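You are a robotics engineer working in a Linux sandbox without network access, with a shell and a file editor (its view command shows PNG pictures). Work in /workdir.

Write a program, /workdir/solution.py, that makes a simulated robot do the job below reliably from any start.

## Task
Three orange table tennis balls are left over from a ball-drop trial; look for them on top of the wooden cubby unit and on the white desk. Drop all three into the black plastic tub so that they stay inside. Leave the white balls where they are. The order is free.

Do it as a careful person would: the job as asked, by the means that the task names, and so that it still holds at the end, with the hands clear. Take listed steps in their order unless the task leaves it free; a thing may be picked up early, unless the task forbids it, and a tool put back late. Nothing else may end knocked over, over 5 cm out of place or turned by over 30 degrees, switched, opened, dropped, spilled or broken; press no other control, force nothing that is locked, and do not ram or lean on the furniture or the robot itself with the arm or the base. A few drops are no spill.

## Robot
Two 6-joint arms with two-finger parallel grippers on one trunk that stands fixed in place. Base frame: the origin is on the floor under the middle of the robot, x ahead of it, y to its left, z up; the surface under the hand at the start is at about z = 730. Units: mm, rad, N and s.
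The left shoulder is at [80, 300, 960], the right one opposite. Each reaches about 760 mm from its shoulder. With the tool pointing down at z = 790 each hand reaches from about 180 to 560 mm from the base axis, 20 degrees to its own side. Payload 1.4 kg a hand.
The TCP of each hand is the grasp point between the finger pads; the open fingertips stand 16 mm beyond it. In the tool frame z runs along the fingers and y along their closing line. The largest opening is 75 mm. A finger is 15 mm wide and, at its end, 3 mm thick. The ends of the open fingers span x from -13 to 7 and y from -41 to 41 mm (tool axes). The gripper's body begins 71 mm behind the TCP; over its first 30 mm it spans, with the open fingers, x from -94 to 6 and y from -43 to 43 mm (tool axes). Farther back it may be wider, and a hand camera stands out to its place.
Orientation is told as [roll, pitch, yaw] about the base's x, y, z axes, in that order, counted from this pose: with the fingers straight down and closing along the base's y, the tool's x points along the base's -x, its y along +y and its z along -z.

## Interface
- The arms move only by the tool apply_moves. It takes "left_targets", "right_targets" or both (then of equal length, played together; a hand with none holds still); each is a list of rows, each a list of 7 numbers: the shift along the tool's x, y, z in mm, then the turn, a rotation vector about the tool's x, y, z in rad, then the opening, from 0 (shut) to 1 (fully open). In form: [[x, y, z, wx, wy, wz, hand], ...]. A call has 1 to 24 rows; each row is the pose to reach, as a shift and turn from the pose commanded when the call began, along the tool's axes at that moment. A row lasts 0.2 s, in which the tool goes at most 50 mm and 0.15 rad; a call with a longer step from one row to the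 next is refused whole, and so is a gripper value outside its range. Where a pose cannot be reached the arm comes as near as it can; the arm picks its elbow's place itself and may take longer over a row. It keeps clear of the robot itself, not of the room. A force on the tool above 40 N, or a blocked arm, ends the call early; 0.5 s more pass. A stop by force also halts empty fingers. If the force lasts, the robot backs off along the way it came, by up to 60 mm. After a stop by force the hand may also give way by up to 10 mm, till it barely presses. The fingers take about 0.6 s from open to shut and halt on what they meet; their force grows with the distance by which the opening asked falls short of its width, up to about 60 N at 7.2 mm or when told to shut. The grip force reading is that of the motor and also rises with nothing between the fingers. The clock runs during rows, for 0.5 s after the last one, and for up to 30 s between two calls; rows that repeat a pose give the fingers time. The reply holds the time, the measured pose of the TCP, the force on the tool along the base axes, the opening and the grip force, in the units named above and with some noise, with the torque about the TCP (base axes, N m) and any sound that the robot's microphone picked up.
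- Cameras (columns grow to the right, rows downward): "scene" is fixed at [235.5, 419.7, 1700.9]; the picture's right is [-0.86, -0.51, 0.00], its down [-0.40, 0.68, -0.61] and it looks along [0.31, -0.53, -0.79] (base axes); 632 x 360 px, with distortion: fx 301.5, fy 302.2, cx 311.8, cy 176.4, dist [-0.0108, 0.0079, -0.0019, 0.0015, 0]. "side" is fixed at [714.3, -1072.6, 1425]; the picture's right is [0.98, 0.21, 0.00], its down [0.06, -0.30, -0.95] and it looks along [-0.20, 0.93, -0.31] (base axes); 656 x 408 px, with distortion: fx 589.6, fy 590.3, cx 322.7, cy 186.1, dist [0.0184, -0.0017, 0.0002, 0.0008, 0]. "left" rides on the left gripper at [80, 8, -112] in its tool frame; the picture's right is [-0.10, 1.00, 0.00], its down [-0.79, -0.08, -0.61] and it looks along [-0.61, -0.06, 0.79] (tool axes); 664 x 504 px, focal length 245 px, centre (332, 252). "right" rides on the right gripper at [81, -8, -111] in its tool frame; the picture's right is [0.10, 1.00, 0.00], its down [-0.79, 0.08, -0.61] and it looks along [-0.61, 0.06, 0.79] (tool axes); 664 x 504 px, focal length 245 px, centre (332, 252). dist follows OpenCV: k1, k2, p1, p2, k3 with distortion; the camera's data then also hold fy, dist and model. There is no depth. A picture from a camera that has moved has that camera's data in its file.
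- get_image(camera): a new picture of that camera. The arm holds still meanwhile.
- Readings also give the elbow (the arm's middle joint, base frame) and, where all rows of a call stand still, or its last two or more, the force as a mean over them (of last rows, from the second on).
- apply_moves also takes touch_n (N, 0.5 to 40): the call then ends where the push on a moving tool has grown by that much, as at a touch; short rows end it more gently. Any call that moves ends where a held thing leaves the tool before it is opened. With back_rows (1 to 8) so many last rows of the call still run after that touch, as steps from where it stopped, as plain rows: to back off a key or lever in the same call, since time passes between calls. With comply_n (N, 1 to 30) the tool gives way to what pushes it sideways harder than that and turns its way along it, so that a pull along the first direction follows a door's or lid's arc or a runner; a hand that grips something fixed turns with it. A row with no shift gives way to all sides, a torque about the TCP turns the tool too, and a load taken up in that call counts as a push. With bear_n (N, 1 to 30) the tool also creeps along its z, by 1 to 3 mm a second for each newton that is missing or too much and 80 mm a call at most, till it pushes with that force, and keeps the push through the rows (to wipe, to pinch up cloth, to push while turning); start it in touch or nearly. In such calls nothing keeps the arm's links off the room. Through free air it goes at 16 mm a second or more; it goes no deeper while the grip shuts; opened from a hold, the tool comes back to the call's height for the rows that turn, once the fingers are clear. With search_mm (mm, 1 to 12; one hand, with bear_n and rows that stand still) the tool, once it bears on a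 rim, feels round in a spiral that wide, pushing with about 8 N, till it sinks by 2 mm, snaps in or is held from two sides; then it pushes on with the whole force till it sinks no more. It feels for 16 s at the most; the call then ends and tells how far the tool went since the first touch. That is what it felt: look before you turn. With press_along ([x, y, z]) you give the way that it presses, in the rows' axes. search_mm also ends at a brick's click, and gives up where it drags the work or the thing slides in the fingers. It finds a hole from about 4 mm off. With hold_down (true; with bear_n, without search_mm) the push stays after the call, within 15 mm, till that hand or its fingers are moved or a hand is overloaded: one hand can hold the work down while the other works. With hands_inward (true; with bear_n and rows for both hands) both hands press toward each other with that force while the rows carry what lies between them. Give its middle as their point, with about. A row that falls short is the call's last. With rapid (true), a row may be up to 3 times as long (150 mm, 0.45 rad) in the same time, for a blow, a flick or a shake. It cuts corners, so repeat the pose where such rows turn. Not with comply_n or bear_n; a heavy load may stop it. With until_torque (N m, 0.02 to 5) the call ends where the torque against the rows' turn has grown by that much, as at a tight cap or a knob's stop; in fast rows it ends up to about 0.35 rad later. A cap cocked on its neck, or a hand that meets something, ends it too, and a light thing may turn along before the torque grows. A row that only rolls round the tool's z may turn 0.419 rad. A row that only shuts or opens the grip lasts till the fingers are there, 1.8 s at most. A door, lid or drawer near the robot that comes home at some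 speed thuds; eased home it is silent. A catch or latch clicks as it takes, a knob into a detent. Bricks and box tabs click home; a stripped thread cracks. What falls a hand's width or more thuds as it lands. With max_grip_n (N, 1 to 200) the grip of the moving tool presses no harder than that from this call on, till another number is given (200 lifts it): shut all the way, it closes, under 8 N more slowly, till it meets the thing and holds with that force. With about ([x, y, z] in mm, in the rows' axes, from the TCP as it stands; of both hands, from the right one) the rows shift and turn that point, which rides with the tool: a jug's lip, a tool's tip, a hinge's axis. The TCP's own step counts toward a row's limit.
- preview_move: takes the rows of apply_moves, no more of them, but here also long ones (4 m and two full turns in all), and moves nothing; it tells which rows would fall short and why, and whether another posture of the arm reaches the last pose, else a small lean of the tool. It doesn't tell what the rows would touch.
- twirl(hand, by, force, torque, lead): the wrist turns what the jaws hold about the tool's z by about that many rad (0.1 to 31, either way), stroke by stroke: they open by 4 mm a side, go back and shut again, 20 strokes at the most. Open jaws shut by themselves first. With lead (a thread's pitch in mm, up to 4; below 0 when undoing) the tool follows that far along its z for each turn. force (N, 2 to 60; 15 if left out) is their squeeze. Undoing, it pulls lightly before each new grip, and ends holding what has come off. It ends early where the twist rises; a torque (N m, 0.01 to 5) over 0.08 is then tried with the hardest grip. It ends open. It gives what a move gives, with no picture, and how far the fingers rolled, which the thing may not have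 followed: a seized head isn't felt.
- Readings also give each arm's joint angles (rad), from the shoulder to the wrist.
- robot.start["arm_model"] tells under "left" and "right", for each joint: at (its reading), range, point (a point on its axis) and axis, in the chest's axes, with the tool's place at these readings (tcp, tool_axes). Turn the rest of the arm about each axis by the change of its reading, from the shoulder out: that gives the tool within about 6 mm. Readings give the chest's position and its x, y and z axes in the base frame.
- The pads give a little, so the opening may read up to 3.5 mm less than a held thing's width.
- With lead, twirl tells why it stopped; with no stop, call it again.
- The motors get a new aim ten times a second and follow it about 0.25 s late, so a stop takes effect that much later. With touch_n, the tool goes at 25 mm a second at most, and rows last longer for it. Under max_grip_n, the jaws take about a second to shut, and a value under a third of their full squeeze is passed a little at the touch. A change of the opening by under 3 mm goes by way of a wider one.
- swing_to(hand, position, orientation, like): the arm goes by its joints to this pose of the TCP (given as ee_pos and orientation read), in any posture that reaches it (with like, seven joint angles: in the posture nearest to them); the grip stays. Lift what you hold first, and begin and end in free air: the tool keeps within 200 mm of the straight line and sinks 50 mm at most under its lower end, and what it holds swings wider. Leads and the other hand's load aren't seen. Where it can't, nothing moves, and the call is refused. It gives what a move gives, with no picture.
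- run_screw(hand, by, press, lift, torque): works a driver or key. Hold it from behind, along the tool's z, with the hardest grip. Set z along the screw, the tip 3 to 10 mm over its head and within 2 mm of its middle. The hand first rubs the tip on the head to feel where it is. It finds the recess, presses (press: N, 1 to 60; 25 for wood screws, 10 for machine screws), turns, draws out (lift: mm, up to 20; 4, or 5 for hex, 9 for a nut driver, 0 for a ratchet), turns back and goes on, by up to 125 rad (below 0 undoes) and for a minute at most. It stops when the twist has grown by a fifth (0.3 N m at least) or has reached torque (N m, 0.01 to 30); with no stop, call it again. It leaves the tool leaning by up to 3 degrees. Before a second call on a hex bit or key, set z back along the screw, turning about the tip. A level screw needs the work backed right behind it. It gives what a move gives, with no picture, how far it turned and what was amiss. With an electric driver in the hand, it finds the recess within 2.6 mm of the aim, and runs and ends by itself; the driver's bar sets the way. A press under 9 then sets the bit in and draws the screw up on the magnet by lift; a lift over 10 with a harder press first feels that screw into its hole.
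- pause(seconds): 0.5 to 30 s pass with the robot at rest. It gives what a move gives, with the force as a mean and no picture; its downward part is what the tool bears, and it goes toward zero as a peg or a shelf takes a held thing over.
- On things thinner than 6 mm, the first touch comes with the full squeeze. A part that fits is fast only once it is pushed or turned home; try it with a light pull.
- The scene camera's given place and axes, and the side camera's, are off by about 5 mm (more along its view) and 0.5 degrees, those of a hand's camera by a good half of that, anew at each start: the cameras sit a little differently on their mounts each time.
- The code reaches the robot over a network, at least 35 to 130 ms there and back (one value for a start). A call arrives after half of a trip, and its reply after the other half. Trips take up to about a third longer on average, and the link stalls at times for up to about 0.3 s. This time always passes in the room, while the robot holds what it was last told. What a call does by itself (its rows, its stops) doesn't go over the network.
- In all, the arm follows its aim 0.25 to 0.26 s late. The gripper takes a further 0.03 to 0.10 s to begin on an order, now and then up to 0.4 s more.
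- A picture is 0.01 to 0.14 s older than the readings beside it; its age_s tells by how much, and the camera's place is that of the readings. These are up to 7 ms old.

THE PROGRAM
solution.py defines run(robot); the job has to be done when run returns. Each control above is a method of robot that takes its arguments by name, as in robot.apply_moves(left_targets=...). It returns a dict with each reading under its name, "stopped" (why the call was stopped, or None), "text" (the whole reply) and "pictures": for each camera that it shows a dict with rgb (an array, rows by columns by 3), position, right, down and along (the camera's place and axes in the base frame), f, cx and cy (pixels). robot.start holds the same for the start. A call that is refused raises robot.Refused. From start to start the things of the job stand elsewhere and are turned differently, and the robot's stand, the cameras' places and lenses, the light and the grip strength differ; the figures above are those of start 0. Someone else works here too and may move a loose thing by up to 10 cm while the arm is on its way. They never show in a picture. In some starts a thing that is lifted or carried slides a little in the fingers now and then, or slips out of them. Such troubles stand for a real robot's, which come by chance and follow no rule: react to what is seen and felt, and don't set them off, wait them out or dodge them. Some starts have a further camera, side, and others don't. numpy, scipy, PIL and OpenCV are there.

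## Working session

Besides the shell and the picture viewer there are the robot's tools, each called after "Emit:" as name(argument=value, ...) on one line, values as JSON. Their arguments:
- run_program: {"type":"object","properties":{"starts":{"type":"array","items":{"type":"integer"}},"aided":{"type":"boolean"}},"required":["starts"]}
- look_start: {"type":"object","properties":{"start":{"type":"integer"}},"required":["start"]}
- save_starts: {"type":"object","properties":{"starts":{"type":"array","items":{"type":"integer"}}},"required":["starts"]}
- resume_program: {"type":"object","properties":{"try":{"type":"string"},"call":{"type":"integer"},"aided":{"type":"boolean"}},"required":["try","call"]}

Start 0 reads:
clock: 0.0
left_ee_pos: [397.5, 300.7, 884.8]
left_orientation: [-0.009, -0.002, 0.0]
left_force: [0.0, 0.6, 0.1]
left_moment: [0.0, -0.02, 0.0]
left_width: 75.0
left_finger_force: 0.0
left_joint angles: [-0.005, 0.466, 0.0, 1.628, 1.044, 1.562, -0.005]
left_elbow: [198.0, 300.8, 1197.1]
right_ee_pos: [398.6, -300.7, 884.1]
right_orientation: [0.005, -0.007, 0.002]
right_force: [1.1, 0.2, -0.3]
right_moment: [0.02, 0.02, 0.0]
right_width: 75.3
right_finger_force: 0.1
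right_joint angles: [-0.003, 0.468, 0.0, 1.628, 1.04, 1.566, -0.005]
right_elbow: [198.9, -300.9, 1194.7]
chest position: [-0.1, -0.0, 959.9]
chest axes: [[1.0, 0.0, 0.0], [0.0, 1.0, 0.0], [0.0, 0.0, 1.0]]
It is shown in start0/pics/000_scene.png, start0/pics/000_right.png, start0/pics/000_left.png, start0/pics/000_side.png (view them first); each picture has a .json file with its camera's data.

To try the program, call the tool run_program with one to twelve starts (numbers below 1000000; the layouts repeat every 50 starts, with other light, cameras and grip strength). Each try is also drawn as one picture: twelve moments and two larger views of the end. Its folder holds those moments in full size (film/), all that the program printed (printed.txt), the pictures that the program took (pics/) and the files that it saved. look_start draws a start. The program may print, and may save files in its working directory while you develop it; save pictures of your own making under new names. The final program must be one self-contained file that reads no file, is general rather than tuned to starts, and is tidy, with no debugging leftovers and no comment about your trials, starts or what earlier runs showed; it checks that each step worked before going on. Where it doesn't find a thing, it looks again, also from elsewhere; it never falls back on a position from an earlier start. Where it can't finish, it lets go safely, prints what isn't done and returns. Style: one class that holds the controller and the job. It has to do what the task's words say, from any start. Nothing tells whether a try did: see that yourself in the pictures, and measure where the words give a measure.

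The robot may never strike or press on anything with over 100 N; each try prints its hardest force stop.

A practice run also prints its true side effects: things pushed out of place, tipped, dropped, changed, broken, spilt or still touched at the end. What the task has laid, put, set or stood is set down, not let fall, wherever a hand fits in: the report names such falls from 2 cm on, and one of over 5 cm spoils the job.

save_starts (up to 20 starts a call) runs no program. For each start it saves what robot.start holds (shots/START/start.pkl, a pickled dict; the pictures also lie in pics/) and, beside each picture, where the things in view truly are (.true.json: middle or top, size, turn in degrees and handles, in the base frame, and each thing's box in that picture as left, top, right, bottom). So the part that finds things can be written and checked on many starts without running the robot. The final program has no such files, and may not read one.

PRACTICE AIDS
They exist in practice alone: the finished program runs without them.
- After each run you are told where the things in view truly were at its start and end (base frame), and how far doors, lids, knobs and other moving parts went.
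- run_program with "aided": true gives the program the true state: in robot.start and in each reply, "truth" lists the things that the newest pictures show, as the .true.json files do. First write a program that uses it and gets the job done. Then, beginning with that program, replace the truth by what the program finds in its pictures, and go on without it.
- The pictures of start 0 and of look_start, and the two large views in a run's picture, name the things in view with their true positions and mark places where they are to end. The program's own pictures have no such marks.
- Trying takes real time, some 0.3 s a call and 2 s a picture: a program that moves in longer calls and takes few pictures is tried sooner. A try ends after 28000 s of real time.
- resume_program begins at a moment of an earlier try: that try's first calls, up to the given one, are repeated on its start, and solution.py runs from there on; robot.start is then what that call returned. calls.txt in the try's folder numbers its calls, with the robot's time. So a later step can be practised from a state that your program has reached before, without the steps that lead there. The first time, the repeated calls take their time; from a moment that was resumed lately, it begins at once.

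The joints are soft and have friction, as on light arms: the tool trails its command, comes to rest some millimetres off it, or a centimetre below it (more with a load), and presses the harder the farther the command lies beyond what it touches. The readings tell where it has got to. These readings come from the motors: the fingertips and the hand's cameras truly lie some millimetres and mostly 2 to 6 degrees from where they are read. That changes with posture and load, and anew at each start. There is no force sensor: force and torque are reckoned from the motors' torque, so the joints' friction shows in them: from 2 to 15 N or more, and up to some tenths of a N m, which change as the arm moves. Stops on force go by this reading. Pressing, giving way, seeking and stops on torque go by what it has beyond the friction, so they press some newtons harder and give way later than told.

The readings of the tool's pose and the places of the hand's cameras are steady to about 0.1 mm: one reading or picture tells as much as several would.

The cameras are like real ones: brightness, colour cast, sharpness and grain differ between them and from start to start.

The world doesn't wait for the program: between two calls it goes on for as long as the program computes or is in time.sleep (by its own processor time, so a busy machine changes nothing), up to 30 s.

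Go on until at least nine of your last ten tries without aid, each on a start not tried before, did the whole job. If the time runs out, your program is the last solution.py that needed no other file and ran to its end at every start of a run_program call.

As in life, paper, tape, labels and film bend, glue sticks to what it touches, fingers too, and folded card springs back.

```bash
cd /workdir; ls -laR . | head -50; cat start0/pics/*.json; nproc; free -g; python3 -V; python3 -c "import cv2, scipy, numpy; print(cv2.__version__, scipy.__version__, numpy.__version__)"
```

```text
.:
total 16
drwxr-xr-x  4 agent agent 4096 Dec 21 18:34 .
drwxr-xr-x 22 root  root  4096 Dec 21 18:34 ..
drwxr-xr-x  2 agent agent 4096 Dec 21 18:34 pics
drwxr-xr-x  3 agent agent 4096 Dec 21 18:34 start0

./pics:
total 8
drwxr-xr-x 2 agent agent 4096 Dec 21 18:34 .
drwxr-xr-x 4 agent agent 4096 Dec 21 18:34 ..

./start0:
total 12
drwxr-xr-x 3 agent agent 4096 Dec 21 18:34 .
drwxr-xr-x 4 agent agent 4096 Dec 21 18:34 ..
drwxr-xr-x 2 agent agent 4096 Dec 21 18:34 pics

./start0/pics:
total 1440
drwxr-xr-x 2 agent agent   4096 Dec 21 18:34 .
drwxr-xr-x 3 agent agent   4096 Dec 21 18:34 ..
-rw-r--r-- 1 agent agent    197 Jan  1  1970 000_left.json
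-rw-r--r-- 1 agent agent 419304 Jan  1  1970 000_left.png
-rw-r--r-- 1 agent agent    196 Jan  1  1970 000_right.json
-rw-r--r-- 1 agent agent 359669 Jan  1  1970 000_right.png
-rw-r--r-- 1 agent agent    276 Jan  1  1970 000_scene.json
-rw-r--r-- 1 agent agent 320806 Jan  1  1970 000_scene.png
-rw-r--r-- 1 agent agent    275 Jan  1  1970 000_side.json
-rw-r--r-- 1 agent agent 343252 Jan  1  1970 000_side.png
{"position": [318.1, 309.6, 995.6], "right": [0.0953, 0.9954, -0.0088], "down": [0.7851, -0.0698, 0.6155], "along": [0.6121, -0.0656, -0.7881], "f": 245.1, "cx": 332.0, "cy": 252.0, "age_s": 0.023}{"position": [316.3, -309.5, 995.5], "right": [-0.1009, 0.9949, 0.0044], "down": [0.7821, 0.0766, 0.6184], "along": [0.6149, 0.0658, -0.7858], "f": 245.1, "cx": 332.0, "cy": 252.0, "age_s": 0.034}{"position": [235.5, 419.7, 1700.9], "right": [-0.8597, -0.5108, 0.0], "down": [-0.4033, 0.6787, -0.6138], "along": [0.3135, -0.5277, -0.7895], "f": 301.5, "cx": 311.8, "cy": 176.4, "fy": 302.2, "dist": [-0.0108, 0.0079, -0.0019, 0.0015, 0], "model": "radial", "age_s": 0.093}{"position": [714.3, -1072.6, 1425.0], "right": [0.9779, 0.2092, 0.0], "down": [0.0643, -0.3004, -0.9516], "along": [-0.1991, 0.9306, -0.3072], "f": 589.6, "cx": 322.7, "cy": 186.1, "fy": 590.3, "dist": [0.0184, -0.0017, 0.0002, 0.0008, 0], "model": "radial", "age_s": 0.114}2
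               total        used        free      shared  buff/cache   available
Mem:               3           0           3           0           0           3
Swap:              0           0           0
Python 3.13.15
4.12.0 1.16.1 2.3.5
```

View /workdir/start0/pics/000_scene.png

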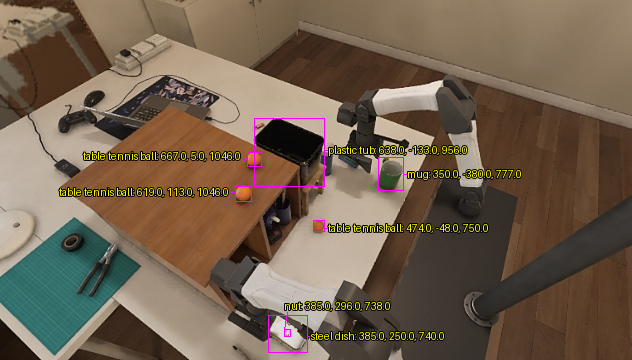

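View /workdir/start0/pics/000_side.png

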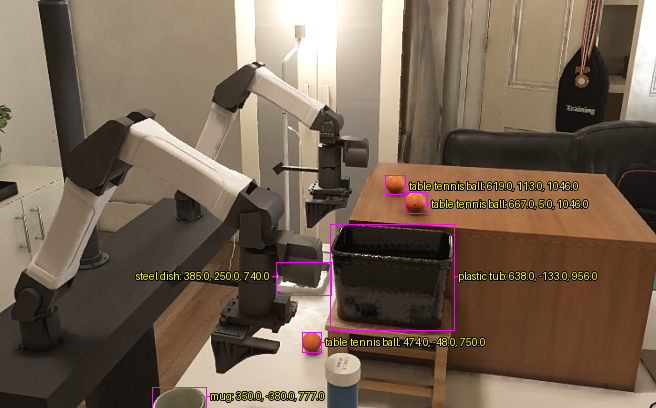

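View /workdir/start0/pics/000_left.png

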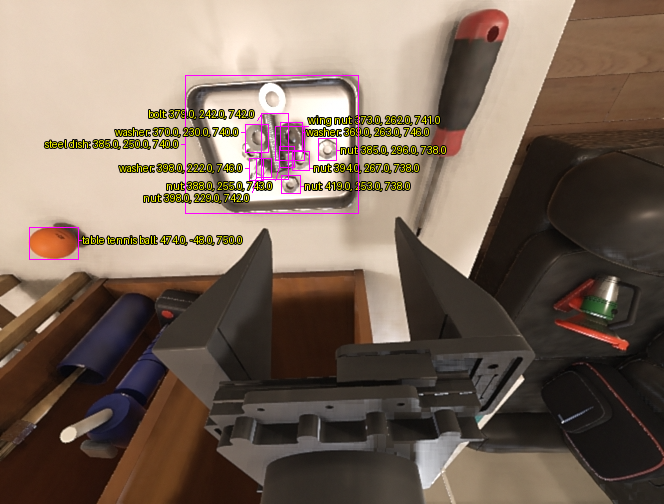

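View /workdir/start0/pics/000_right.png

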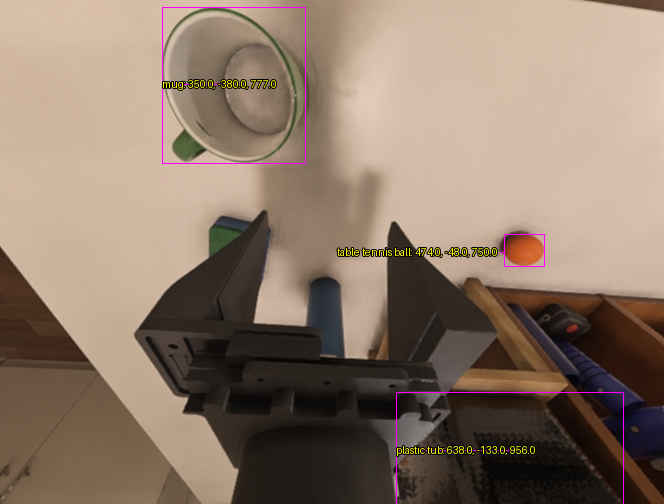

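Emit:
save_starts(starts=[0,1,2,3,4,5,6,7,8,9,10,11,12,13,14,15,16,17,18,19])

```text
shots/0: start.pkl, pics/000_scene.true.json, pics/000_right.true.json, pics/000_left.true.json, pics/000_side.true.json
shots/1: start.pkl, pics/000_scene.true.json, pics/000_right.true.json, pics/000_left.true.json, pics/000_side.true.json
shots/2: start.pkl, pics/000_scene.true.json, pics/000_right.true.json, pics/000_left.true.json, pics/000_side.true.json
shots/3: start.pkl, pics/000_scene.true.json, pics/000_right.true.json, pics/000_left.true.json, pics/000_side.true.json
shots/4: start.pkl, pics/000_scene.true.json, pics/000_right.true.json, pics/000_left.true.json, pics/000_side.true.json
shots/5: start.pkl, pics/000_scene.true.json, pics/000_right.true.json, pics/000_left.true.json, pics/000_side.true.json
shots/6: start.pkl, pics/000_scene.true.json, pics/000_right.true.json, pics/000_left.true.json, pics/000_side.true.json
shots/7: start.pkl, pics/000_scene.true.json, pics/000_right.true.json, pics/000_left.true.json, pics/000_side.true.json
shots/8: start.pkl, pics/000_scene.true.json, pics/000_right.true.json, pics/000_left.true.json, pics/000_side.true.json
shots/9: start.pkl, pics/000_scene.true.json, pics/000_right.true.json, pics/000_left.true.json, pics/000_side.true.json
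shots/10: start.pkl, pics/000_scene.true.json, pics/000_right.true.json, pics/000_left.true.json, pics/000_side.true.json
shots/11: start.pkl, pics/000_scene.true.json, pics/000_right.true.json, pics/000_left.true.json, pics/000_side.true.json
shots/12: start.pkl, pics/000_scene.true.json, pics/000_right.true.json, pics/000_left.true.json, pics/000_side.true.json
shots/13: start.pkl, pics/000_scene.true.json, pics/000_right.true.json, pics/000_left.true.json, pics/000_side.true.json
shots/14: start.pkl, pics/000_scene.true.json, pics/000_right.true.json, pics/000_left.true.json, pics/000_side.true.json
shots/15: start.pkl, pics/000_scene.true.json, pics/000_right.true.json, pics/000_left.true.json, pics/000_side.true.json
shots/16: start.pkl, pics/000_scene.true.json, pics/000_right.true.json, pics/000_left.true.json, pics/000_side.true.json
shots/17: start.pkl, pics/000_scene.true.json, pics/000_right.true.json, pics/000_left.true.json, pics/000_side.true.json
shots/18: start.pkl, pics/000_scene.true.json, pics/000_right.true.json, pics/000_left.true.json, pics/000_side.true.json
shots/19: start.pkl, pics/000_scene.true.json, pics/000_right.true.json, pics/000_left.true.json, pics/000_side.true.json
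```

```bash
cd /workdir; ls shots/0 shots/0/pics; cat shots/0/pics/000_scene.true.json; echo; python3 -c "
import pickle
s=pickle.load(open('shots/0/start.pkl','rb'))
for k,v in s.items():
    if k=='pictures':
        for c,p in v.items(): print(c,{a:(b if a!='rgb' else b.shape) for a,b in p.items()})
    else: print(k,repr(v))
"
```

```text
shots/0:
pics
start.pkl

shots/0/pics:
000_left.json
000_left.png
000_left.true.json
000_right.json
000_right.png
000_right.true.json
000_scene.json
000_scene.png
000_scene.true.json
000_side.json
000_side.png
000_side.true.json
{"time_s": 0.0, "things": [{"name": "table tennis ball", "centre": [667.0, 5.0, 1046.0], "size": [40.0, 40.0, 40.0], "yaw": 3.0, "tilt": 0, "foot_top_z": [1026.0, 1066.0], "box": [247, 152, 261, 166]}, {"name": "plastic tub", "centre": [638.0, -133.0, 956.0], "size": [136.0, 204.0, 136.0], "yaw": -90.0, "tilt": 0, "foot_top_z": [888.0, 1024.0], "box": [254, 118, 324, 186]}, {"name": "table tennis ball", "centre": [619.0, 113.0, 1046.0], "size": [40.0, 40.0, 40.0], "yaw": 178.0, "tilt": 0, "foot_top_z": [1026.0, 1066.0], "box": [235, 186, 251, 201]}, {"name": "table tennis ball", "centre": [474.0, -48.0, 750.0], "size": [40.0, 40.0, 40.0], "yaw": -148.0, "tilt": 0, "foot_top_z": [730.0, 770.0], "box": [313, 220, 324, 231]}, {"name": "mug", "centre": [350.0, -380.0, 777.0], "size": [116.0, 78.0, 95.0], "yaw": -50.0, "tilt": 0, "foot_top_z": [730.0, 825.0], "handles": [[384.0, -421.0, 785.0]], "box": [378, 157, 403, 190]}, {"name": "washer", "centre": [369.0, 263.0, 746.0], "size": [24.0, 24.0, 3.0], "yaw": -58.0, "tilt": 29, "foot_top_z": [738.0, 755.0]}, {"name": "nut", "centre": [385.0, 296.0, 738.0], "size": [19.0, 16.0, 8.0], "yaw": -122.0, "tilt": 0, "foot_top_z": [734.0, 742.0], "box": [284, 329, 290,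 336]}, {"name": "nut", "centre": [388.0, 255.0, 743.0], "size": [19.0, 16.0, 8.0], "yaw": -45.0, "tilt": 125, "foot_top_z": [731.0, 755.0]}, {"name": "wing nut", "centre": [373.0, 262.0, 741.0], "size": [38.0, 12.0, 19.0], "yaw": -140.0, "tilt": 94, "foot_top_z": [729.0, 752.0]}, {"name": "nut", "centre": [394.0, 267.0, 738.0], "size": [19.0, 16.0, 8.0], "yaw": 175.0, "tilt": 0, "foot_top_z": [734.0, 742.0]}, {"name": "bolt", "centre": [379.0, 242.0, 742.0], "size": [58.0, 20.0, 17.0], "yaw": -175.0, "tilt": 135, "foot_top_z": [726.0, 757.0]}, {"name": "nut", "centre": [419.0, 253.0, 738.0], "size": [19.0, 16.0, 8.0], "yaw": 80.0, "tilt": 0, "foot_top_z": [734.0, 742.0]}, {"name": "steel dish", "centre": [385.0, 250.0, 740.0], "size": [150.0, 120.0, 20.0], "yaw": -90.0, "tilt": 0, "foot_top_z": [730.0, 750.0], "box": [268, 315, 307, 352]}, {"name": "washer", "centre": [398.0, 222.0, 746.0], "size": [24.0, 24.0, 3.0], "yaw": 141.0, "tilt": 90, "foot_top_z": [731.0, 760.0]}, {"name": "nut", "centre": [398.0, 229.0, 742.0], "size": [19.0, 16.0, 8.0], "yaw": -39.0, "tilt": 90, "foot_top_z": [734.0, 750.0]}, {"name": "washer", "centre": [370.0, 230.0, 740.0], "size": [24.0, 24.0, 3.0], "yaw": 161.0, "tilt": 26, "foot_top_z": [732.0, 749.0]}]}
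stopped None
text 'clock: 0.0\nleft_ee_pos: [397.5, 300.7, 884.8]\nleft_orientation: [-0.009, -0.002, 0.0]\nleft_force: [0.0, 0.6, 0.1]\nleft_moment: [0.0, -0.02, 0.0]\nleft_width: 75.0\nleft_finger_force: 0.0\nleft_joint angles: [-0.005, 0.466, 0.0, 1.628, 1.044, 1.562, -0.005]\nleft_elbow: [198.0, 300.8, 1197.1]\nright_ee_pos: [398.6, -300.7, 884.1]\nright_orientation: [0.005, -0.007, 0.002]\nright_force: [1.1, 0.2, -0.3]\nright_moment: [0.02, 0.02, 0.0]\nright_width: 75.3\nright_finger_force: 0.1\nright_joint angles: [-0.003, 0.468, 0.0, 1.628, 1.04, 1.566, -0.005]\nright_elbow: [198.9, -300.9, 1194.7]\nchest position: [-0.1, -0.0, 959.9]\nchest axes: [[1.0, 0.0, 0.0], [0.0, 1.0, 0.0], [0.0, 0.0, 1.0]]'
clock 0.0
left_ee_pos [397.5, 300.7, 884.8]
left_orientation [-0.009, -0.002, 0.0]
left_force [0.0, 0.6, 0.1]
left_moment [0.0, -0.02, 0.0]
left_width 75.0
left_finger_force 0.0
left_joint angles [-0.005, 0.466, 0.0, 1.628, 1.044, 1.562, -0.005]
left_elbow [198.0, 300.8, 1197.1]
right_ee_pos [398.6, -300.7, 884.1]
right_orientation [0.005, -0.007, 0.002]
right_force [1.1, 0.2, -0.3]
right_moment [0.02, 0.02, 0.0]
right_width 75.3
right_finger_force 0.1
right_joint angles [-0.003, 0.468, 0.0, 1.628, 1.04, 1.566, -0.005]
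right_elbow [198.9, -300.9, 1194.7]
chest position [-0.1, -0.0, 959.9]
chest axes [[1.0, 0.0, 0.0], [0.0, 1.0, 0.0], [0.0, 0.0, 1.0]]
scene {'position': array([ 235.5,  419.7, 1700.9]), 'right': array([-0.8597, -0.5108,  0.    ]), 'down': array([-0.4033,  0.6787, -0.6138]), 'along': array([ 0.3135, -0.5277, -0.7895]), 'f': 301.5, 'cx': 311.8, 'cy': 176.4, 'fy': 302.2, 'dist': array([-0.0108,  0.0079, -0.0019,  0.0015,  0.    ]), 'model': 'radial', 'age_s': 0.093, 'rgb': (360, 632, 3)}
right {'position': array([ 316.3, -309.5,  995.5]), 'right': array([-0.1009,  0.9949,  0.0044]), 'down': array([0.7821, 0.0766, 0.6184]), 'along': array([ 0.6149,  0.0658, -0.7858]), 'f': 245.1, 'cx': 332.0, 'cy': 252.0, 'age_s': 0.034, 'rgb': (504, 664, 3)}
left {'position': array([318.1, 309.6, 995.6]), 'right': array([ 0.0953,  0.9954, -0.0088]), 'down': array([ 0.7851, -0.0698,  0.6155]), 'along': array([ 0.6121, -0.0656, -0.7881]), 'f': 245.1, 'cx': 332.0, 'cy': 252.0, 'age_s': 0.023, 'rgb': (504, 664, 3)}
side {'position': array([  714.3, -1072.6,  1425. ]), 'right': array([0.9779, 0.2092, 0.    ]), 'down': array([ 0.0643, -0.3004, -0.9516]), 'along': array([-0.1991,  0.9306, -0.3072]), 'f': 589.6, 'cx': 322.7, 'cy': 186.1, 'fy': 590.3, 'dist': array([ 0.0184, -0.0017,  0.0002,  0.0008,  0.    ]), 'model': 'radial', 'age_s': 0.114, 'rgb': (408, 656, 3)}
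arm_model {'left': {'at': [-0.00524, 0.46688, 0.0, 1.62822, 1.04441, 1.56259, -0.00541], 'range': [[-2.58309, 3.01942], [-1.53589, 2.05949], [0.0, 0.0], [0.03491, 3.05433], [-1.53589, 1.53589], [0.03491, 3.10669], [-2.05949, 2.05949]], 'point': [[60.0, 300.0, -40.9], [80.0, 300.1, 0.0], [80.0, 300.1, 0.0], [198.8, 300.7, 235.8], [440.9, 302.0, 165.1], [480.6, 302.2, 91.2], [441.2, 301.7, 55.8]], 'axis': [[0.0, 0.0, -1.0], [-0.0053, 1.0, 0.0], [0.0, 0.0, 0.0], [-0.0053, 1.0, 0.0], [-0.0053, 1.0, 0.0], [1.0, 0.0053, 0.0022], [-0.0023, 0.0081, 1.0]], 'slides': [False, False, False, False, False, False, False], 'tcp': [397.5, 300.7, -75.3], 'tool_axes': [[-1.0, 0.0001, -0.0023], [0.0001, 1.0, -0.0081], [0.0023, -0.0081, -1.0]]}, 'right': {'at': [-0.00419, 0.46775, 0.0, 1.62787, 1.03952, 1.56486, -0.00541], 'range': [[-2.58309, 3.01942], [-1.53589, 2.05949], [0.0, 0.0], [0.03491, 3.05433], [-1.53589, 1.53589], [0.03491, 3.10669], [-2.05949, 2.05949]], 'point': [[60.0, -300.0, -40.9], [80.0, -300.1, 0.0], [80.0, -300.1, 0.0], [199.0, -300.6, 235.6], [441.1, -301.6, 164.8], [481.1, -301.8, 91.1], [441.8, -301.4, 55.5]], 'axis': [[0.0, 0.0, 1.0], [0.0043, 1.0, 0.0], [0.0, 0.0, 0.0], [0.0043, 1.0, 0.0], [0.0043, 1.0, 0.0], [-1.0, 0.0043, -0.0064], [0.0065, 0.006, -1.0]], 'slides': [False, False, False, False, False, False, False], 'tcp': [398.7, -300.7, -75.8], 'tool_axes': [[-1.0, -0.0011, -0.0065], [-0.0011, 1.0, 0.006], [0.0065, 0.006, -1.0]]}}
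```

Emit:
save_starts(starts=[20,21,22,23,24,25,26,27,28,29])

```text
shots/20: start.pkl, pics/000_scene.true.json, pics/000_right.true.json, pics/000_left.true.json, pics/000_side.true.json
shots/21: start.pkl, pics/000_scene.true.json, pics/000_right.true.json, pics/000_left.true.json, pics/000_side.true.json
shots/22: start.pkl, pics/000_scene.true.json, pics/000_right.true.json, pics/000_left.true.json, pics/000_side.true.json
shots/23: start.pkl, pics/000_scene.true.json, pics/000_right.true.json, pics/000_left.true.json, pics/000_side.true.json
shots/24: start.pkl, pics/000_scene.true.json, pics/000_right.true.json, pics/000_left.true.json, pics/000_side.true.json
shots/25: start.pkl, pics/000_scene.true.json, pics/000_right.true.json, pics/000_left.true.json, pics/000_side.true.json
shots/26: start.pkl, pics/000_scene.true.json, pics/000_right.true.json, pics/000_left.true.json, pics/000_side.true.json
shots/27: start.pkl, pics/000_scene.true.json, pics/000_right.true.json, pics/000_left.true.json, pics/000_side.true.json
shots/28: start.pkl, pics/000_scene.true.json, pics/000_right.true.json, pics/000_left.true.json, pics/000_side.true.json
shots/29: start.pkl, pics/000_scene.true.json, pics/000_right.true.json, pics/000_left.true.json, pics/000_side.true.json
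```

```bash
cd /workdir; cat > summ.py <<'E'
import json,glob,pickle,sys,os
for s in sorted(int(x) for x in os.listdir('shots')):
    th={}
    for f in glob.glob(f'shots/{s}/pics/*.true.json'):
        for t in json.load(open(f))['things']:
            th[(t['name'],tuple(t['centre']))]=t
    st=pickle.load(open(f'shots/{s}/start.pkl','rb'))
    print(s,list(st['pictures']),st['left_ee_pos'],st['right_ee_pos'],st['chest position'], st['pictures']['scene']['position'], st['pictures']['scene']['f'])
    for (n,c),t in sorted(th.items()):
        if n in('nut','washer','bolt','wing nut'): continue
        print('    ',n,c,t['size'],t['yaw'],t['foot_top_z'])
E
python3 summ.py
```

```text
0 ['scene', 'right', 'left', 'side'] [397.5, 300.7, 884.8] [398.6, -300.7, 884.1] [-0.1, -0.0, 959.9] [ 235.5  419.7 1700.9] 301.5
     mug (350.0, -380.0, 777.0) [116.0, 78.0, 95.0] -50.0 [730.0, 825.0]
     plastic tub (638.0, -133.0, 956.0) [136.0, 204.0, 136.0] -90.0 [888.0, 1024.0]
     steel dish (385.0, 250.0, 740.0) [150.0, 120.0, 20.0] -90.0 [730.0, 750.0]
     table tennis ball (474.0, -48.0, 750.0) [40.0, 40.0, 40.0] -148.0 [730.0, 770.0]
     table tennis ball (619.0, 113.0, 1046.0) [40.0, 40.0, 40.0] 178.0 [1026.0, 1066.0]
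     table tennis ball (667.0, 5.0, 1046.0) [40.0, 40.0, 40.0] 3.0 [1026.0, 1066.0]
1 ['scene', 'right', 'left', 'side'] [396.5, 301.4, 885.9] [397.3, -300.7, 884.0] [0.0, -0.0, 960.2] [1252.6 -670.1 1630.2] 482.9
     mug (350.0, -380.0, 777.0) [116.0, 78.0, 95.0] -50.0 [730.0, 825.0]
     plastic tub (638.0, -133.0, 956.0) [136.0, 204.0, 136.0] -90.0 [888.0, 1024.0]
     steel dish (385.0, 250.0, 740.0) [150.0, 120.0, 20.0] -90.0 [730.0, 750.0]
     table tennis ball (350.0, -100.0, 750.0) [40.0, 40.0, 40.0] 62.0 [730.0, 770.0]
     table tennis ball (580.0, 106.0, 1046.0) [40.0, 40.0, 40.0] 91.0 [1026.0, 1066.0]
     table tennis ball (703.0, -12.0, 1046.0) [40.0, 40.0, 40.0] -158.0 [1026.0, 1066.0]
2 ['scene', 'right', 'left', 'side'] [396.9, 301.8, 884.9] [397.8, -303.2, 884.5] [-0.1, -0.1, 959.9] [ 718.2  573.1 1619. ] 482.9
     mug (350.0, -380.0, 777.0) [116.0, 78.0, 95.0] -50.0 [730.0, 825.0]
     plastic tub (638.0, -133.0, 956.0) [136.0, 204.0, 136.0] -90.0 [888.0, 1024.0]
     steel dish (385.0, 250.0, 740.0) [150.0, 120.0, 20.0] -90.0 [730.0, 750.0]
     table tennis ball (326.0, -260.0, 750.0) [40.0, 40.0, 40.0] 122.0 [730.0, 770.0]
     table tennis ball (589.0, -21.0, 1046.0) [40.0, 40.0, 40.0] 128.0 [1026.0, 1066.0]
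     table tennis ball (599.0, 72.0, 1046.0) [40.0, 40.0, 40.0] -177.0 [1026.0, 1066.0]
3 ['scene', 'right', 'left', 'side'] [397.8, 302.4, 885.7] [398.3, -301.0, 884.5] [-0.0, 0.1, 959.8] [ 260.7  609.7 1630.7] 338.6
     mug (350.0, -280.0, 777.0) [116.0, 78.0, 95.0] -50.0 [730.0, 825.0]
     plastic tub (638.0, -33.0, 956.0) [136.0, 204.0, 136.0] -90.0 [888.0, 1024.0]
     steel dish (385.0, 350.0, 740.0) [150.0, 120.0, 20.0] -90.0 [730.0, 750.0]
     table tennis ball (493.0, -77.0, 750.0) [40.0, 40.0, 40.0] -81.0 [730.0, 770.0]
     table tennis ball (676.0, 226.0, 1046.0) [40.0, 40.0, 40.0] 89.0 [1026.0, 1066.0]
     table tennis ball (695.0, 75.0, 1046.0) [40.0, 40.0, 40.0] -100.0 [1026.0, 1066.0]
4 ['scene', 'right', 'left', 'side'] [307.1, 300.8, 885.4] [396.7, -302.8, 884.3] [0.0, -0.0, 959.9] [1009.7 -373.8 1553.3] 409.3
     ball tube cap (530.0, -240.0, 868.0) [56.0, 56.0, 22.0] -90.0 [857.0, 879.0]
     plastic tub (588.0, -83.0, 956.0) [136.0, 204.0, 136.0] -90.0 [888.0, 1024.0]
     steel dish (335.0, 300.0, 740.0) [150.0, 120.0, 20.0] -90.0 [730.0, 750.0]
     table tennis ball (381.0, -122.0, 750.0) [40.0, 40.0, 40.0] 76.0 [730.0, 770.0]
     table tennis ball (541.0, 118.0, 1046.0) [40.0, 40.0, 40.0] 11.0 [1026.0, 1066.0]
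     table tennis ball (633.0, 175.0, 1046.0) [40.0, 40.0, 40.0] -56.0 [1026.0, 1066.0]
5 ['scene', 'right', 'left', 'side'] [394.0, 297.2, 886.9] [398.8, -300.2, 884.5] [0.0, -0.0, 959.9] [ -86.5  766.7 1860.9] 482.9
     mug (350.0, -330.0, 777.0) [116.0, 78.0, 95.0] -50.0 [730.0, 825.0]
     plastic tub (612.0, -87.0, 956.0) [136.0, 204.0, 136.0] -89.0 [888.0, 1024.0]
     steel dish (385.0, 300.0, 740.0) [150.0, 120.0, 20.0] -90.0 [730.0, 750.0]
     table tennis ball (318.0, -146.0, 750.0) [40.0, 40.0, 40.0] 20.0 [730.0, 770.0]
     table tennis ball (586.0, 36.0, 1046.0) [40.0, 40.0, 40.0] -158.0 [1026.0, 1066.0]
     table tennis ball (629.0, 146.0, 1046.0) [40.0, 40.0, 40.0] -146.0 [1026.0, 1066.0]
6 ['scene', 'right', 'left', 'side'] [304.7, 301.8, 884.9] [398.5, -300.5, 884.4] [-0.1, 0.1, 960.1] [ 177.9  486.9 1688. ] 311.5
     ball tube cap (530.0, -240.0, 868.0) [56.0, 56.0, 22.0] -90.0 [857.0, 879.0]
     plastic tub (588.0, -83.0, 956.0) [136.0, 204.0, 136.0] -90.0 [888.0, 1024.0]
     steel dish (335.0, 300.0, 740.0) [150.0, 120.0, 20.0] -90.0 [730.0, 750.0]
     table tennis ball (393.0, -142.0, 750.0) [40.0, 40.0, 40.0] -158.0 [730.0, 770.0]
     table tennis ball (540.0, 201.0, 1046.0) [40.0, 40.0, 40.0] 177.0 [1026.0, 1066.0]
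     table tennis ball (599.0, 31.0, 1046.0) [40.0, 40.0, 40.0] -134.0 [1026.0, 1066.0]
7 ['scene', 'right', 'left', 'side'] [304.8, 299.6, 885.2] [397.7, -302.6, 884.4] [-0.1, 0.0, 960.1] [1120.4 -256.3 1459.5] 401.5
     ball tube cap (530.0, -240.0, 868.0) [56.0, 56.0, 22.0] -90.0 [857.0, 879.0]
     plastic tub (588.0, -83.0, 956.0) [136.0, 204.0, 136.0] -90.0 [888.0, 1024.0]
     steel dish (335.0, 300.0, 740.0) [150.0, 120.0, 20.0] -90.0 [730.0, 750.0]
     table tennis ball (419.0, -171.0, 750.0) [40.0, 40.0, 40.0] 105.0 [730.0, 770.0]
     table tennis ball (532.0, 223.0, 1046.0) [40.0, 40.0, 40.0] 53.0 [1026.0, 1066.0]
     table tennis ball (544.0, 72.0, 1046.0) [40.0, 40.0, 40.0] 67.0 [1026.0, 1066.0]
8 ['scene', 'right', 'left', 'side'] [306.4, 301.5, 885.2] [398.5, -301.7, 884.4] [0.0, 0.1, 960.1] [ 301.6 -479.1 1704.5] 306.6
     mug (300.0, -280.0, 777.0) [116.0, 78.0, 95.0] -50.0 [730.0, 825.0]
     plastic tub (588.0, -33.0, 956.0) [136.0, 204.0, 136.0] -90.0 [888.0, 1024.0]Traceback (most recent call last):
  File "/workdir/summ.py", line 11, in <module>
    print('    ',n,c,t['size'],t['yaw'],t['foot_top_z'])
                     ~^^^^^^^^
KeyError: 'size'
```

```bash
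cd /workdir; sed -i "s/print('    ',n,c,t\['size'\],t\['yaw'\],t\['foot_top_z'\])/print('    ',n,c,t.get('size') if 'ball'!=n[-4:] else '',t.get('yaw') if 'size' in t else t)/" summ.py; python3 summ.py | sed -n '50,400p'
```

```text
7 ['scene', 'right', 'left', 'side'] [304.8, 299.6, 885.2] [397.7, -302.6, 884.4] [-0.1, 0.0, 960.1] [1120.4 -256.3 1459.5] 401.5
     ball tube cap (530.0, -240.0, 868.0) [56.0, 56.0, 22.0] -90.0
     plastic tub (588.0, -83.0, 956.0) [136.0, 204.0, 136.0] -90.0
     steel dish (335.0, 300.0, 740.0) [150.0, 120.0, 20.0] -90.0
     table tennis ball (419.0, -171.0, 750.0)  105.0
     table tennis ball (532.0, 223.0, 1046.0)  53.0
     table tennis ball (544.0, 72.0, 1046.0)  67.0
8 ['scene', 'right', 'left', 'side'] [306.4, 301.5, 885.2] [398.5, -301.7, 884.4] [0.0, 0.1, 960.1] [ 301.6 -479.1 1704.5] 306.6
     mug (300.0, -280.0, 777.0) [116.0, 78.0, 95.0] -50.0
     plastic tub (588.0, -33.0, 956.0) [136.0, 204.0, 136.0] -90.0
     sponge (470.0, -305.0, 746.0) None {'name': 'sponge', 'centre': [470.0, -305.0, 746.0], 'corners': [[519.0, -283.0, 733.0], [431.0, -268.0, 733.0], [421.0, -327.0, 747.0], [509.0, -342.0, 759.0]], 'top_z': 762.0}
     steel dish (335.0, 350.0, 740.0) [150.0, 120.0, 20.0] -90.0
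     table tennis ball (374.0, 54.0, 750.0)  -91.0
     table tennis ball (528.0, 70.0, 1046.0)  70.0
     table tennis ball (545.0, 150.0, 1046.0)  84.0
9 ['scene', 'right', 'left', 'side'] [308.7, 302.6, 885.6] [397.7, -301.1, 884.5] [0.1, -0.0, 960.0] [ 594.1  679.5 1469.4] 482.9
     ball tube cap (530.0, -240.0, 868.0) [56.0, 56.0, 22.0] -90.0
     plastic tub (588.0, -83.0, 956.0) [136.0, 204.0, 136.0] -90.0
     steel dish (335.0, 300.0, 740.0) [150.0, 120.0, 20.0] -90.0
     table tennis ball (297.0, -99.0, 750.0)  102.0
     table tennis ball (527.0, 145.0, 1046.0)  48.0
     table tennis ball (544.0, 56.0, 1046.0)  24.0
10 ['scene', 'right', 'left', 'side'] [398.5, 297.0, 886.2] [398.2, -299.5, 884.6] [0.1, -0.0, 960.0] [ 564.8  592.  1675.7] 482.9
     mug (350.0, -280.0, 777.0) [116.0, 78.0, 95.0] -50.0
     plastic tub (638.0, -33.0, 956.0) [136.0, 204.0, 136.0] -90.0
     steel dish (385.0, 350.0, 740.0) [150.0, 120.0, 20.0] -90.0
     table tennis ball (290.0, -75.0, 750.0)  -47.0
     table tennis ball (620.0, 74.0, 1046.0)  161.0
     table tennis ball (626.0, 186.0, 1046.0)  -71.0
11 ['scene', 'right', 'left', 'side'] [305.9, 298.6, 885.4] [394.2, -301.2, 884.8] [0.1, 0.1, 959.9] [ -96.4  795.8 2293.9] 482.9
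     ball tube cap (530.0, -240.0, 868.0) [56.0, 56.0, 22.0] -90.0
     plastic tub (588.0, -83.0, 956.0) [136.0, 204.0, 136.0] -90.0
     steel dish (335.0, 300.0, 740.0) [150.0, 120.0, 20.0] -90.0
     table tennis ball (432.0, -188.0, 750.0)  -92.0
     table tennis ball (557.0, 97.0, 1046.0)  -161.0
     table tennis ball (620.0, 82.0, 1046.0)  -167.0
12 ['scene', 'right', 'left', 'side'] [305.7, 299.7, 885.1] [397.5, -298.5, 884.7] [0.0, -0.0, 960.0] [ 137.5  462.5 1674.2] 307.5
     ball tube cap (530.0, -240.0, 868.0) [56.0, 56.0, 22.0] -90.0
     plastic tub (588.0, -83.0, 956.0) [136.0, 204.0, 136.0] -90.0
     steel dish (335.0, 300.0, 740.0) [150.0, 120.0, 20.0] -90.0
     table tennis ball (430.0, -225.0, 750.0)  -161.0
     table tennis ball (520.0, 41.0, 1046.0)  178.0
     table tennis ball (636.0, 91.0, 1046.0)  87.0
13 ['scene', 'right', 'left', 'side'] [393.6, 298.0, 893.5] [396.8, -300.5, 884.3] [0.0, -0.0, 959.8] [ 645.8  657.6 1523.8] 482.9
     mug (350.0, -380.0, 777.0) [116.0, 78.0, 95.0] -50.0
     plastic tub (638.0, -133.0, 956.0) [136.0, 204.0, 136.0] -90.0
     steel dish (385.0, 250.0, 740.0) [150.0, 120.0, 20.0] -90.0
     table tennis ball (453.0, -194.0, 750.0)  105.0
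     table tennis ball (601.0, 72.0, 1046.0)  171.0
     table tennis ball (666.0, 115.0, 1046.0)  -125.0
14 ['scene', 'right', 'left', 'side'] [398.7, 300.0, 885.0] [396.8, -300.3, 884.3] [-0.1, -0.1, 960.1] [ 266.7  881.7 1844.7] 482.9
     mug (350.0, -280.0, 777.0) [116.0, 78.0, 95.0] -50.0
     plastic tub (638.0, -33.0, 956.0) [136.0, 204.0, 136.0] -90.0
     steel dish (385.0, 350.0, 740.0) [150.0, 120.0, 20.0] -90.0
     table tennis ball (468.0, -180.0, 750.0)  32.0
     table tennis ball (588.0, 243.0, 1046.0)  162.0
     table tennis ball (607.0, 81.0, 1046.0)  53.0
15 ['scene', 'right', 'left', 'side'] [396.6, 299.9, 887.5] [397.9, -299.9, 884.6] [0.0, -0.1, 959.9] [ 579.8  614.1 1589.1] 482.9
     mug (350.0, -330.0, 777.0) [116.0, 78.0, 95.0] -50.0
     plastic tub (638.0, -83.0, 956.0) [136.0, 204.0, 136.0] -90.0
     steel dish (385.0, 300.0, 740.0) [150.0, 120.0, 20.0] -90.0
     table tennis ball (373.0, -136.0, 750.0)  -24.0
     table tennis ball (577.0, 81.0, 1046.0)  36.0
     table tennis ball (652.0, 53.0, 1046.0)  -42.0
16 ['scene', 'right', 'left', 'side'] [307.8, 300.5, 885.1] [396.9, -300.7, 884.4] [-0.1, 0.1, 960.0] [-145.   403.  1644.4] 402.4
     ball tube cap (530.0, -240.0, 868.0) [56.0, 56.0, 22.0] -90.0
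     plastic tub (588.0, -83.0, 956.0) [136.0, 204.0, 136.0] -90.0
     steel dish (335.0, 300.0, 740.0) [150.0, 120.0, 20.0] -90.0
     table tennis ball (291.0, -32.0, 750.0)  -72.0
     table tennis ball (569.0, 144.0, 1046.0)  -85.0
     table tennis ball (573.0, 223.0, 1046.0)  176.0
17 ['scene', 'right', 'left', 'side'] [398.1, 299.7, 885.4] [397.9, -299.1, 884.6] [-0.1, 0.1, 960.1] [  53.6  474.6 1613.9] 324.8
     mug (350.0, -380.0, 777.0) [116.0, 78.0, 95.0] -50.0
     plastic tub (638.0, -133.0, 956.0) [136.0, 204.0, 136.0] -90.0
     steel dish (385.0, 250.0, 740.0) [150.0, 120.0, 20.0] -90.0
     table tennis ball (432.0, -140.0, 750.0)  -72.0
     table tennis ball (603.0, -4.0, 1046.0)  -85.0
     table tennis ball (697.0, 66.0, 1046.0)  -149.0
18 ['scene', 'right', 'left', 'side'] [307.5, 300.4, 884.6] [395.7, -299.6, 884.2] [0.1, 0.1, 959.9] [  61.5  484.9 1727.2] 340.1
     ball tube cap (530.0, -240.0, 868.0) [56.0, 56.0, 22.0] -90.0
     plastic tub (588.0, -83.0, 956.0) [136.0, 204.0, 136.0] -90.0
     steel dish (335.0, 300.0, 740.0) [150.0, 120.0, 20.0] -90.0
     table tennis ball (272.0, -112.0, 750.0)  17.0
     table tennis ball (561.0, 51.0, 1046.0)  16.0
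     table tennis ball (650.0, 83.0, 1046.0)  -23.0
19 ['scene', 'right', 'left', 'side'] [305.6, 299.8, 886.9] [396.2, -299.4, 883.9] [-0.1, -0.1, 959.9] [ 584.8  566.3 1660.1] 482.9
     ball tube (530.0, -290.0, 797.0) [49.0, 49.0, 135.0] -90.0
     ball tube cap (530.0, -290.0, 868.0) [56.0, 56.0, 22.0] -90.0
     plastic tub (588.0, -133.0, 956.0) [136.0, 204.0, 136.0] -90.0
     steel dish (335.0, 250.0, 740.0) [150.0, 120.0, 20.0] -90.0
     table tennis ball (334.0, -215.0, 750.0)  -49.0
     table tennis ball (550.0, 5.0, 1046.0)  -58.0
     table tennis ball (652.0, -32.0, 1046.0)  -44.0
20 ['scene', 'right', 'left', 'side'] [398.1, 297.0, 884.9] [396.6, -301.0, 884.1] [0.1, 0.0, 959.9] [   9.9  750.1 1887.8] 482.9
     mug (350.0, -330.0, 777.0) [116.0, 78.0, 95.0] -50.0
     plastic tub (611.0, -97.0, 956.0) [136.0, 204.0, 136.0] 92.0
     steel dish (385.0, 300.0, 740.0) [150.0, 120.0, 20.0] -90.0
     table tennis ball (406.0, -195.0, 750.0)  -20.0
     table tennis ball (609.0, 195.0, 1046.0)  -96.0
     table tennis ball (657.0, 38.0, 1046.0)  -6.0
21 ['scene', 'right', 'left', 'side'] [306.2, 302.5, 884.9] [397.6, -297.6, 884.3] [-0.1, -0.0, 960.1] [ 317.3  534.6 1691.8] 482.9
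     mug (300.0, -280.0, 777.0) [116.0, 78.0, 95.0] -50.0
     plastic tub (588.0, -33.0, 956.0) [136.0, 204.0, 136.0] -90.0
     sponge (470.0, -305.0, 746.0) None {'name': 'sponge', 'centre': [470.0, -305.0, 746.0], 'corners': [[519.0, -283.0, 733.0], [431.0, -268.0, 733.0], [421.0, -327.0, 747.0], [509.0, -342.0, 759.0]], 'top_z': 762.0, 'box': [0, 321, 10, 338]}
     steel dish (335.0, 350.0, 740.0) [150.0, 120.0, 20.0] -90.0
     table tennis ball (434.0, -83.0, 750.0)  -106.0
     table tennis ball (578.0, 66.0, 1046.0)  -35.0
     table tennis ball (652.0, 117.0, 1046.0)  150.0
22 ['scene', 'right', 'left', 'side'] [306.0, 300.2, 884.3] [397.3, -301.0, 884.4] [-0.0, 0.0, 960.1] [ 658.7  938.  1735.7] 482.9
     ball tube (530.0, -290.0, 797.0) [49.0, 49.0, 135.0] -90.0
     ball tube cap (530.0, -290.0, 868.0) [56.0, 56.0, 22.0] -90.0
     plastic tub (588.0, -133.0, 956.0) [136.0, 204.0, 136.0] -90.0
     steel dish (335.0, 250.0, 740.0) [150.0, 120.0, 20.0] -90.0
     table tennis ball (393.0, -184.0, 750.0)  151.0
     table tennis ball (518.0, 40.0, 1046.0)  -113.0
     table tennis ball (653.0, -34.0, 1046.0)  -138.0
23 ['scene', 'right', 'left', 'side'] [398.7, 299.8, 885.3] [396.7, -302.6, 884.3] [0.0, -0.0, 960.0] [ 318.8  530.2 1664.7] 307.1
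     mug (350.0, -380.0, 777.0) [116.0, 78.0, 95.0] -50.0
     plastic tub (638.0, -133.0, 956.0) [136.0, 204.0, 136.0] -90.0
     steel dish (385.0, 250.0, 740.0) [150.0, 120.0, 20.0] -90.0
     table tennis ball (449.0, -82.0, 750.0)  142.0
     table tennis ball (599.0, 150.0, 1046.0)  37.0
     table tennis ball (688.0, 0.0, 1046.0)  -124.0
24 ['scene', 'right', 'left', 'side'] [304.8, 299.3, 884.1] [396.4, -297.9, 884.2] [-0.1, -0.1, 959.8] [ -33.3  436.7 1706.1] 359.0
     mug (300.0, -280.0, 777.0) [116.0, 78.0, 95.0] -50.0
     plastic tub (588.0, -33.0, 956.0) [136.0, 204.0, 136.0] -90.0
     sponge (470.0, -305.0, 746.0) None {'name': 'sponge', 'centre': [470.0, -305.0, 746.0], 'corners': [[519.0, -283.0, 733.0], [431.0, -268.0, 733.0], [421.0, -327.0, 747.0], [509.0, -342.0, 759.0]], 'top_z': 762.0, 'box': [0, 309, 10, 326]}
     steel dish (335.0, 350.0, 740.0) [150.0, 120.0, 20.0] -90.0
     table tennis ball (299.0, -15.0, 750.0)  -149.0
     table tennis ball (527.0, 267.0, 1046.0)  41.0
     table tennis ball (542.0, 77.0, 1046.0)  -37.0
25 ['scene', 'right', 'left', 'side'] [306.8, 300.1, 885.6] [307.4, -300.2, 884.7] [0.1, -0.1, 959.9] [ 130.8  415.5 1734.4] 482.9
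     cross screwdriver (345.0, 360.0, 745.0) [204.0, 34.0, 31.0] -4.0
     mug (300.0, -430.0, 777.0) [116.0, 78.0, 95.0] -50.0
     plastic tub (588.0, -183.0, 956.0) [136.0, 204.0, 136.0] -90.0
     steel dish (335.0, 200.0, 740.0) [150.0, 120.0, 20.0] -90.0
     table tennis ball (368.0, -191.0, 750.0)  -157.0
     table tennis ball (606.0, -42.0, 1046.0)  -5.0
     table tennis ball (632.0, 96.0, 1046.0)  -107.0
26 ['scene', 'right', 'left', 'side'] [304.9, 299.4, 885.0] [306.2, -299.2, 884.7] [0.0, 0.1, 960.1] [ 631.9  443.7 1728.3] 463.9
     cross screwdriver (345.0, 360.0, 745.0) [204.0, 34.0, 31.0] -4.0
     mug (300.0, -430.0, 777.0) [116.0, 78.0, 95.0] -50.0
     plastic tub (588.0, -183.0, 956.0) [136.0, 204.0, 136.0] -90.0
     steel dish (335.0, 200.0, 740.0) [150.0, 120.0, 20.0] -90.0
     table tennis ball (413.0, -198.0, 750.0)  115.0
     table tennis ball (626.0, 108.0, 1046.0)  144.0
     table tennis ball (635.0, -61.0, 1046.0)  -152.0
27 ['scene', 'right', 'left', 'side'] [308.4, 300.2, 886.0] [398.0, -303.1, 884.6] [0.0, 0.1, 960.0] [ 407.3  500.9 1702.2] 482.9
     ball tube cap (530.0, -240.0, 868.0) [56.0, 56.0, 22.0] -90.0
     plastic tub (588.0, -83.0, 956.0) [136.0, 204.0, 136.0] -90.0
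     steel dish (335.0, 300.0, 740.0) [150.0, 120.0, 20.0] -90.0
     table tennis ball (452.0, -211.0, 750.0)  -54.0
     table tennis ball (574.0, 15.0, 1046.0)  -162.0
     table tennis ball (640.0, 67.0, 1046.0)  -23.0
28 ['scene', 'right', 'left', 'side'] [300.4, 241.0, 885.1] [396.8, -301.7, 884.2] [0.2, -0.0, 960.2] [ 602.3 -582.5 1609.1] 360.0
     plastic tub (757.0, 74.0, 956.0) [136.0, 204.0, 136.0] -45.0
     steel dish (308.0, 166.0, 740.0) [150.0, 120.0, 20.0] -45.0
     table tennis ball (488.0, -57.0, 750.0)  -40.0
     table tennis ball (570.0, 314.0, 1046.0)  146.0
     table tennis ball (651.0, 149.0, 1046.0)  -149.0
29 ['scene', 'right', 'left', 'side'] [301.8, 299.9, 886.5] [397.1, -300.9, 884.6] [-0.1, -0.1, 959.9] [ 122.2  660.4 2024.5] 459.7
     ball tube (530.0, -290.0, 797.0) [49.0, 49.0, 135.0] -90.0
     ball tube cap (530.0, -290.0, 868.0) [56.0, 56.0, 22.0] -90.0
     plastic tub (588.0, -133.0, 956.0) [136.0, 204.0, 136.0] -90.0
     steel dish (335.0, 250.0, 740.0) [150.0, 120.0, 20.0] -90.0
     table tennis ball (319.0, -135.0, 750.0)  51.0
     table tennis ball (590.0, 136.0, 1046.0)  -45.0
     table tennis ball (644.0, 6.0, 1046.0)  175.0
```

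```bash
cd /workdir; cat > mont.py <<'E'
import sys,pickle,cv2,numpy as np
cam=sys.argv[1]; out=sys.argv[2]; ss=[int(x) for x in sys.argv[3:]]
ims=[]
for s in ss:
    st=pickle.load(open(f'shots/{s}/start.pkl','rb'))
    im=st['pictures'][cam]['rgb'][:,:,::-1].copy() if cam in st['pictures'] else np.zeros((360,640,3),np.uint8)
    c=np.zeros((480 if cam in('scene','side') else 504,680,3),np.uint8); h,w=min(im.shape[0],c.shape[0]),min(im.shape[1],680); c[:h,:w]=im[:h,:w]
    cv2.putText(c,f'{s} {im.shape}',(5,20),0,0.7,(0,255,255),2); ims.append(c)
while len(ims)%3: ims.append(ims[0]*0)
cv2.imwrite(out,np.vstack([np.hstack(ims[i:i+3]) for i in range(0,len(ims),3)]))
E
mkdir -p tmp; python3 mont.py scene tmp/a.png 0 1 2 3 4 5 6 7 8;python3 mont.py scene tmp/b.png 9 10 11 12 13 14 15 16 17
```

```text
(no output)
```

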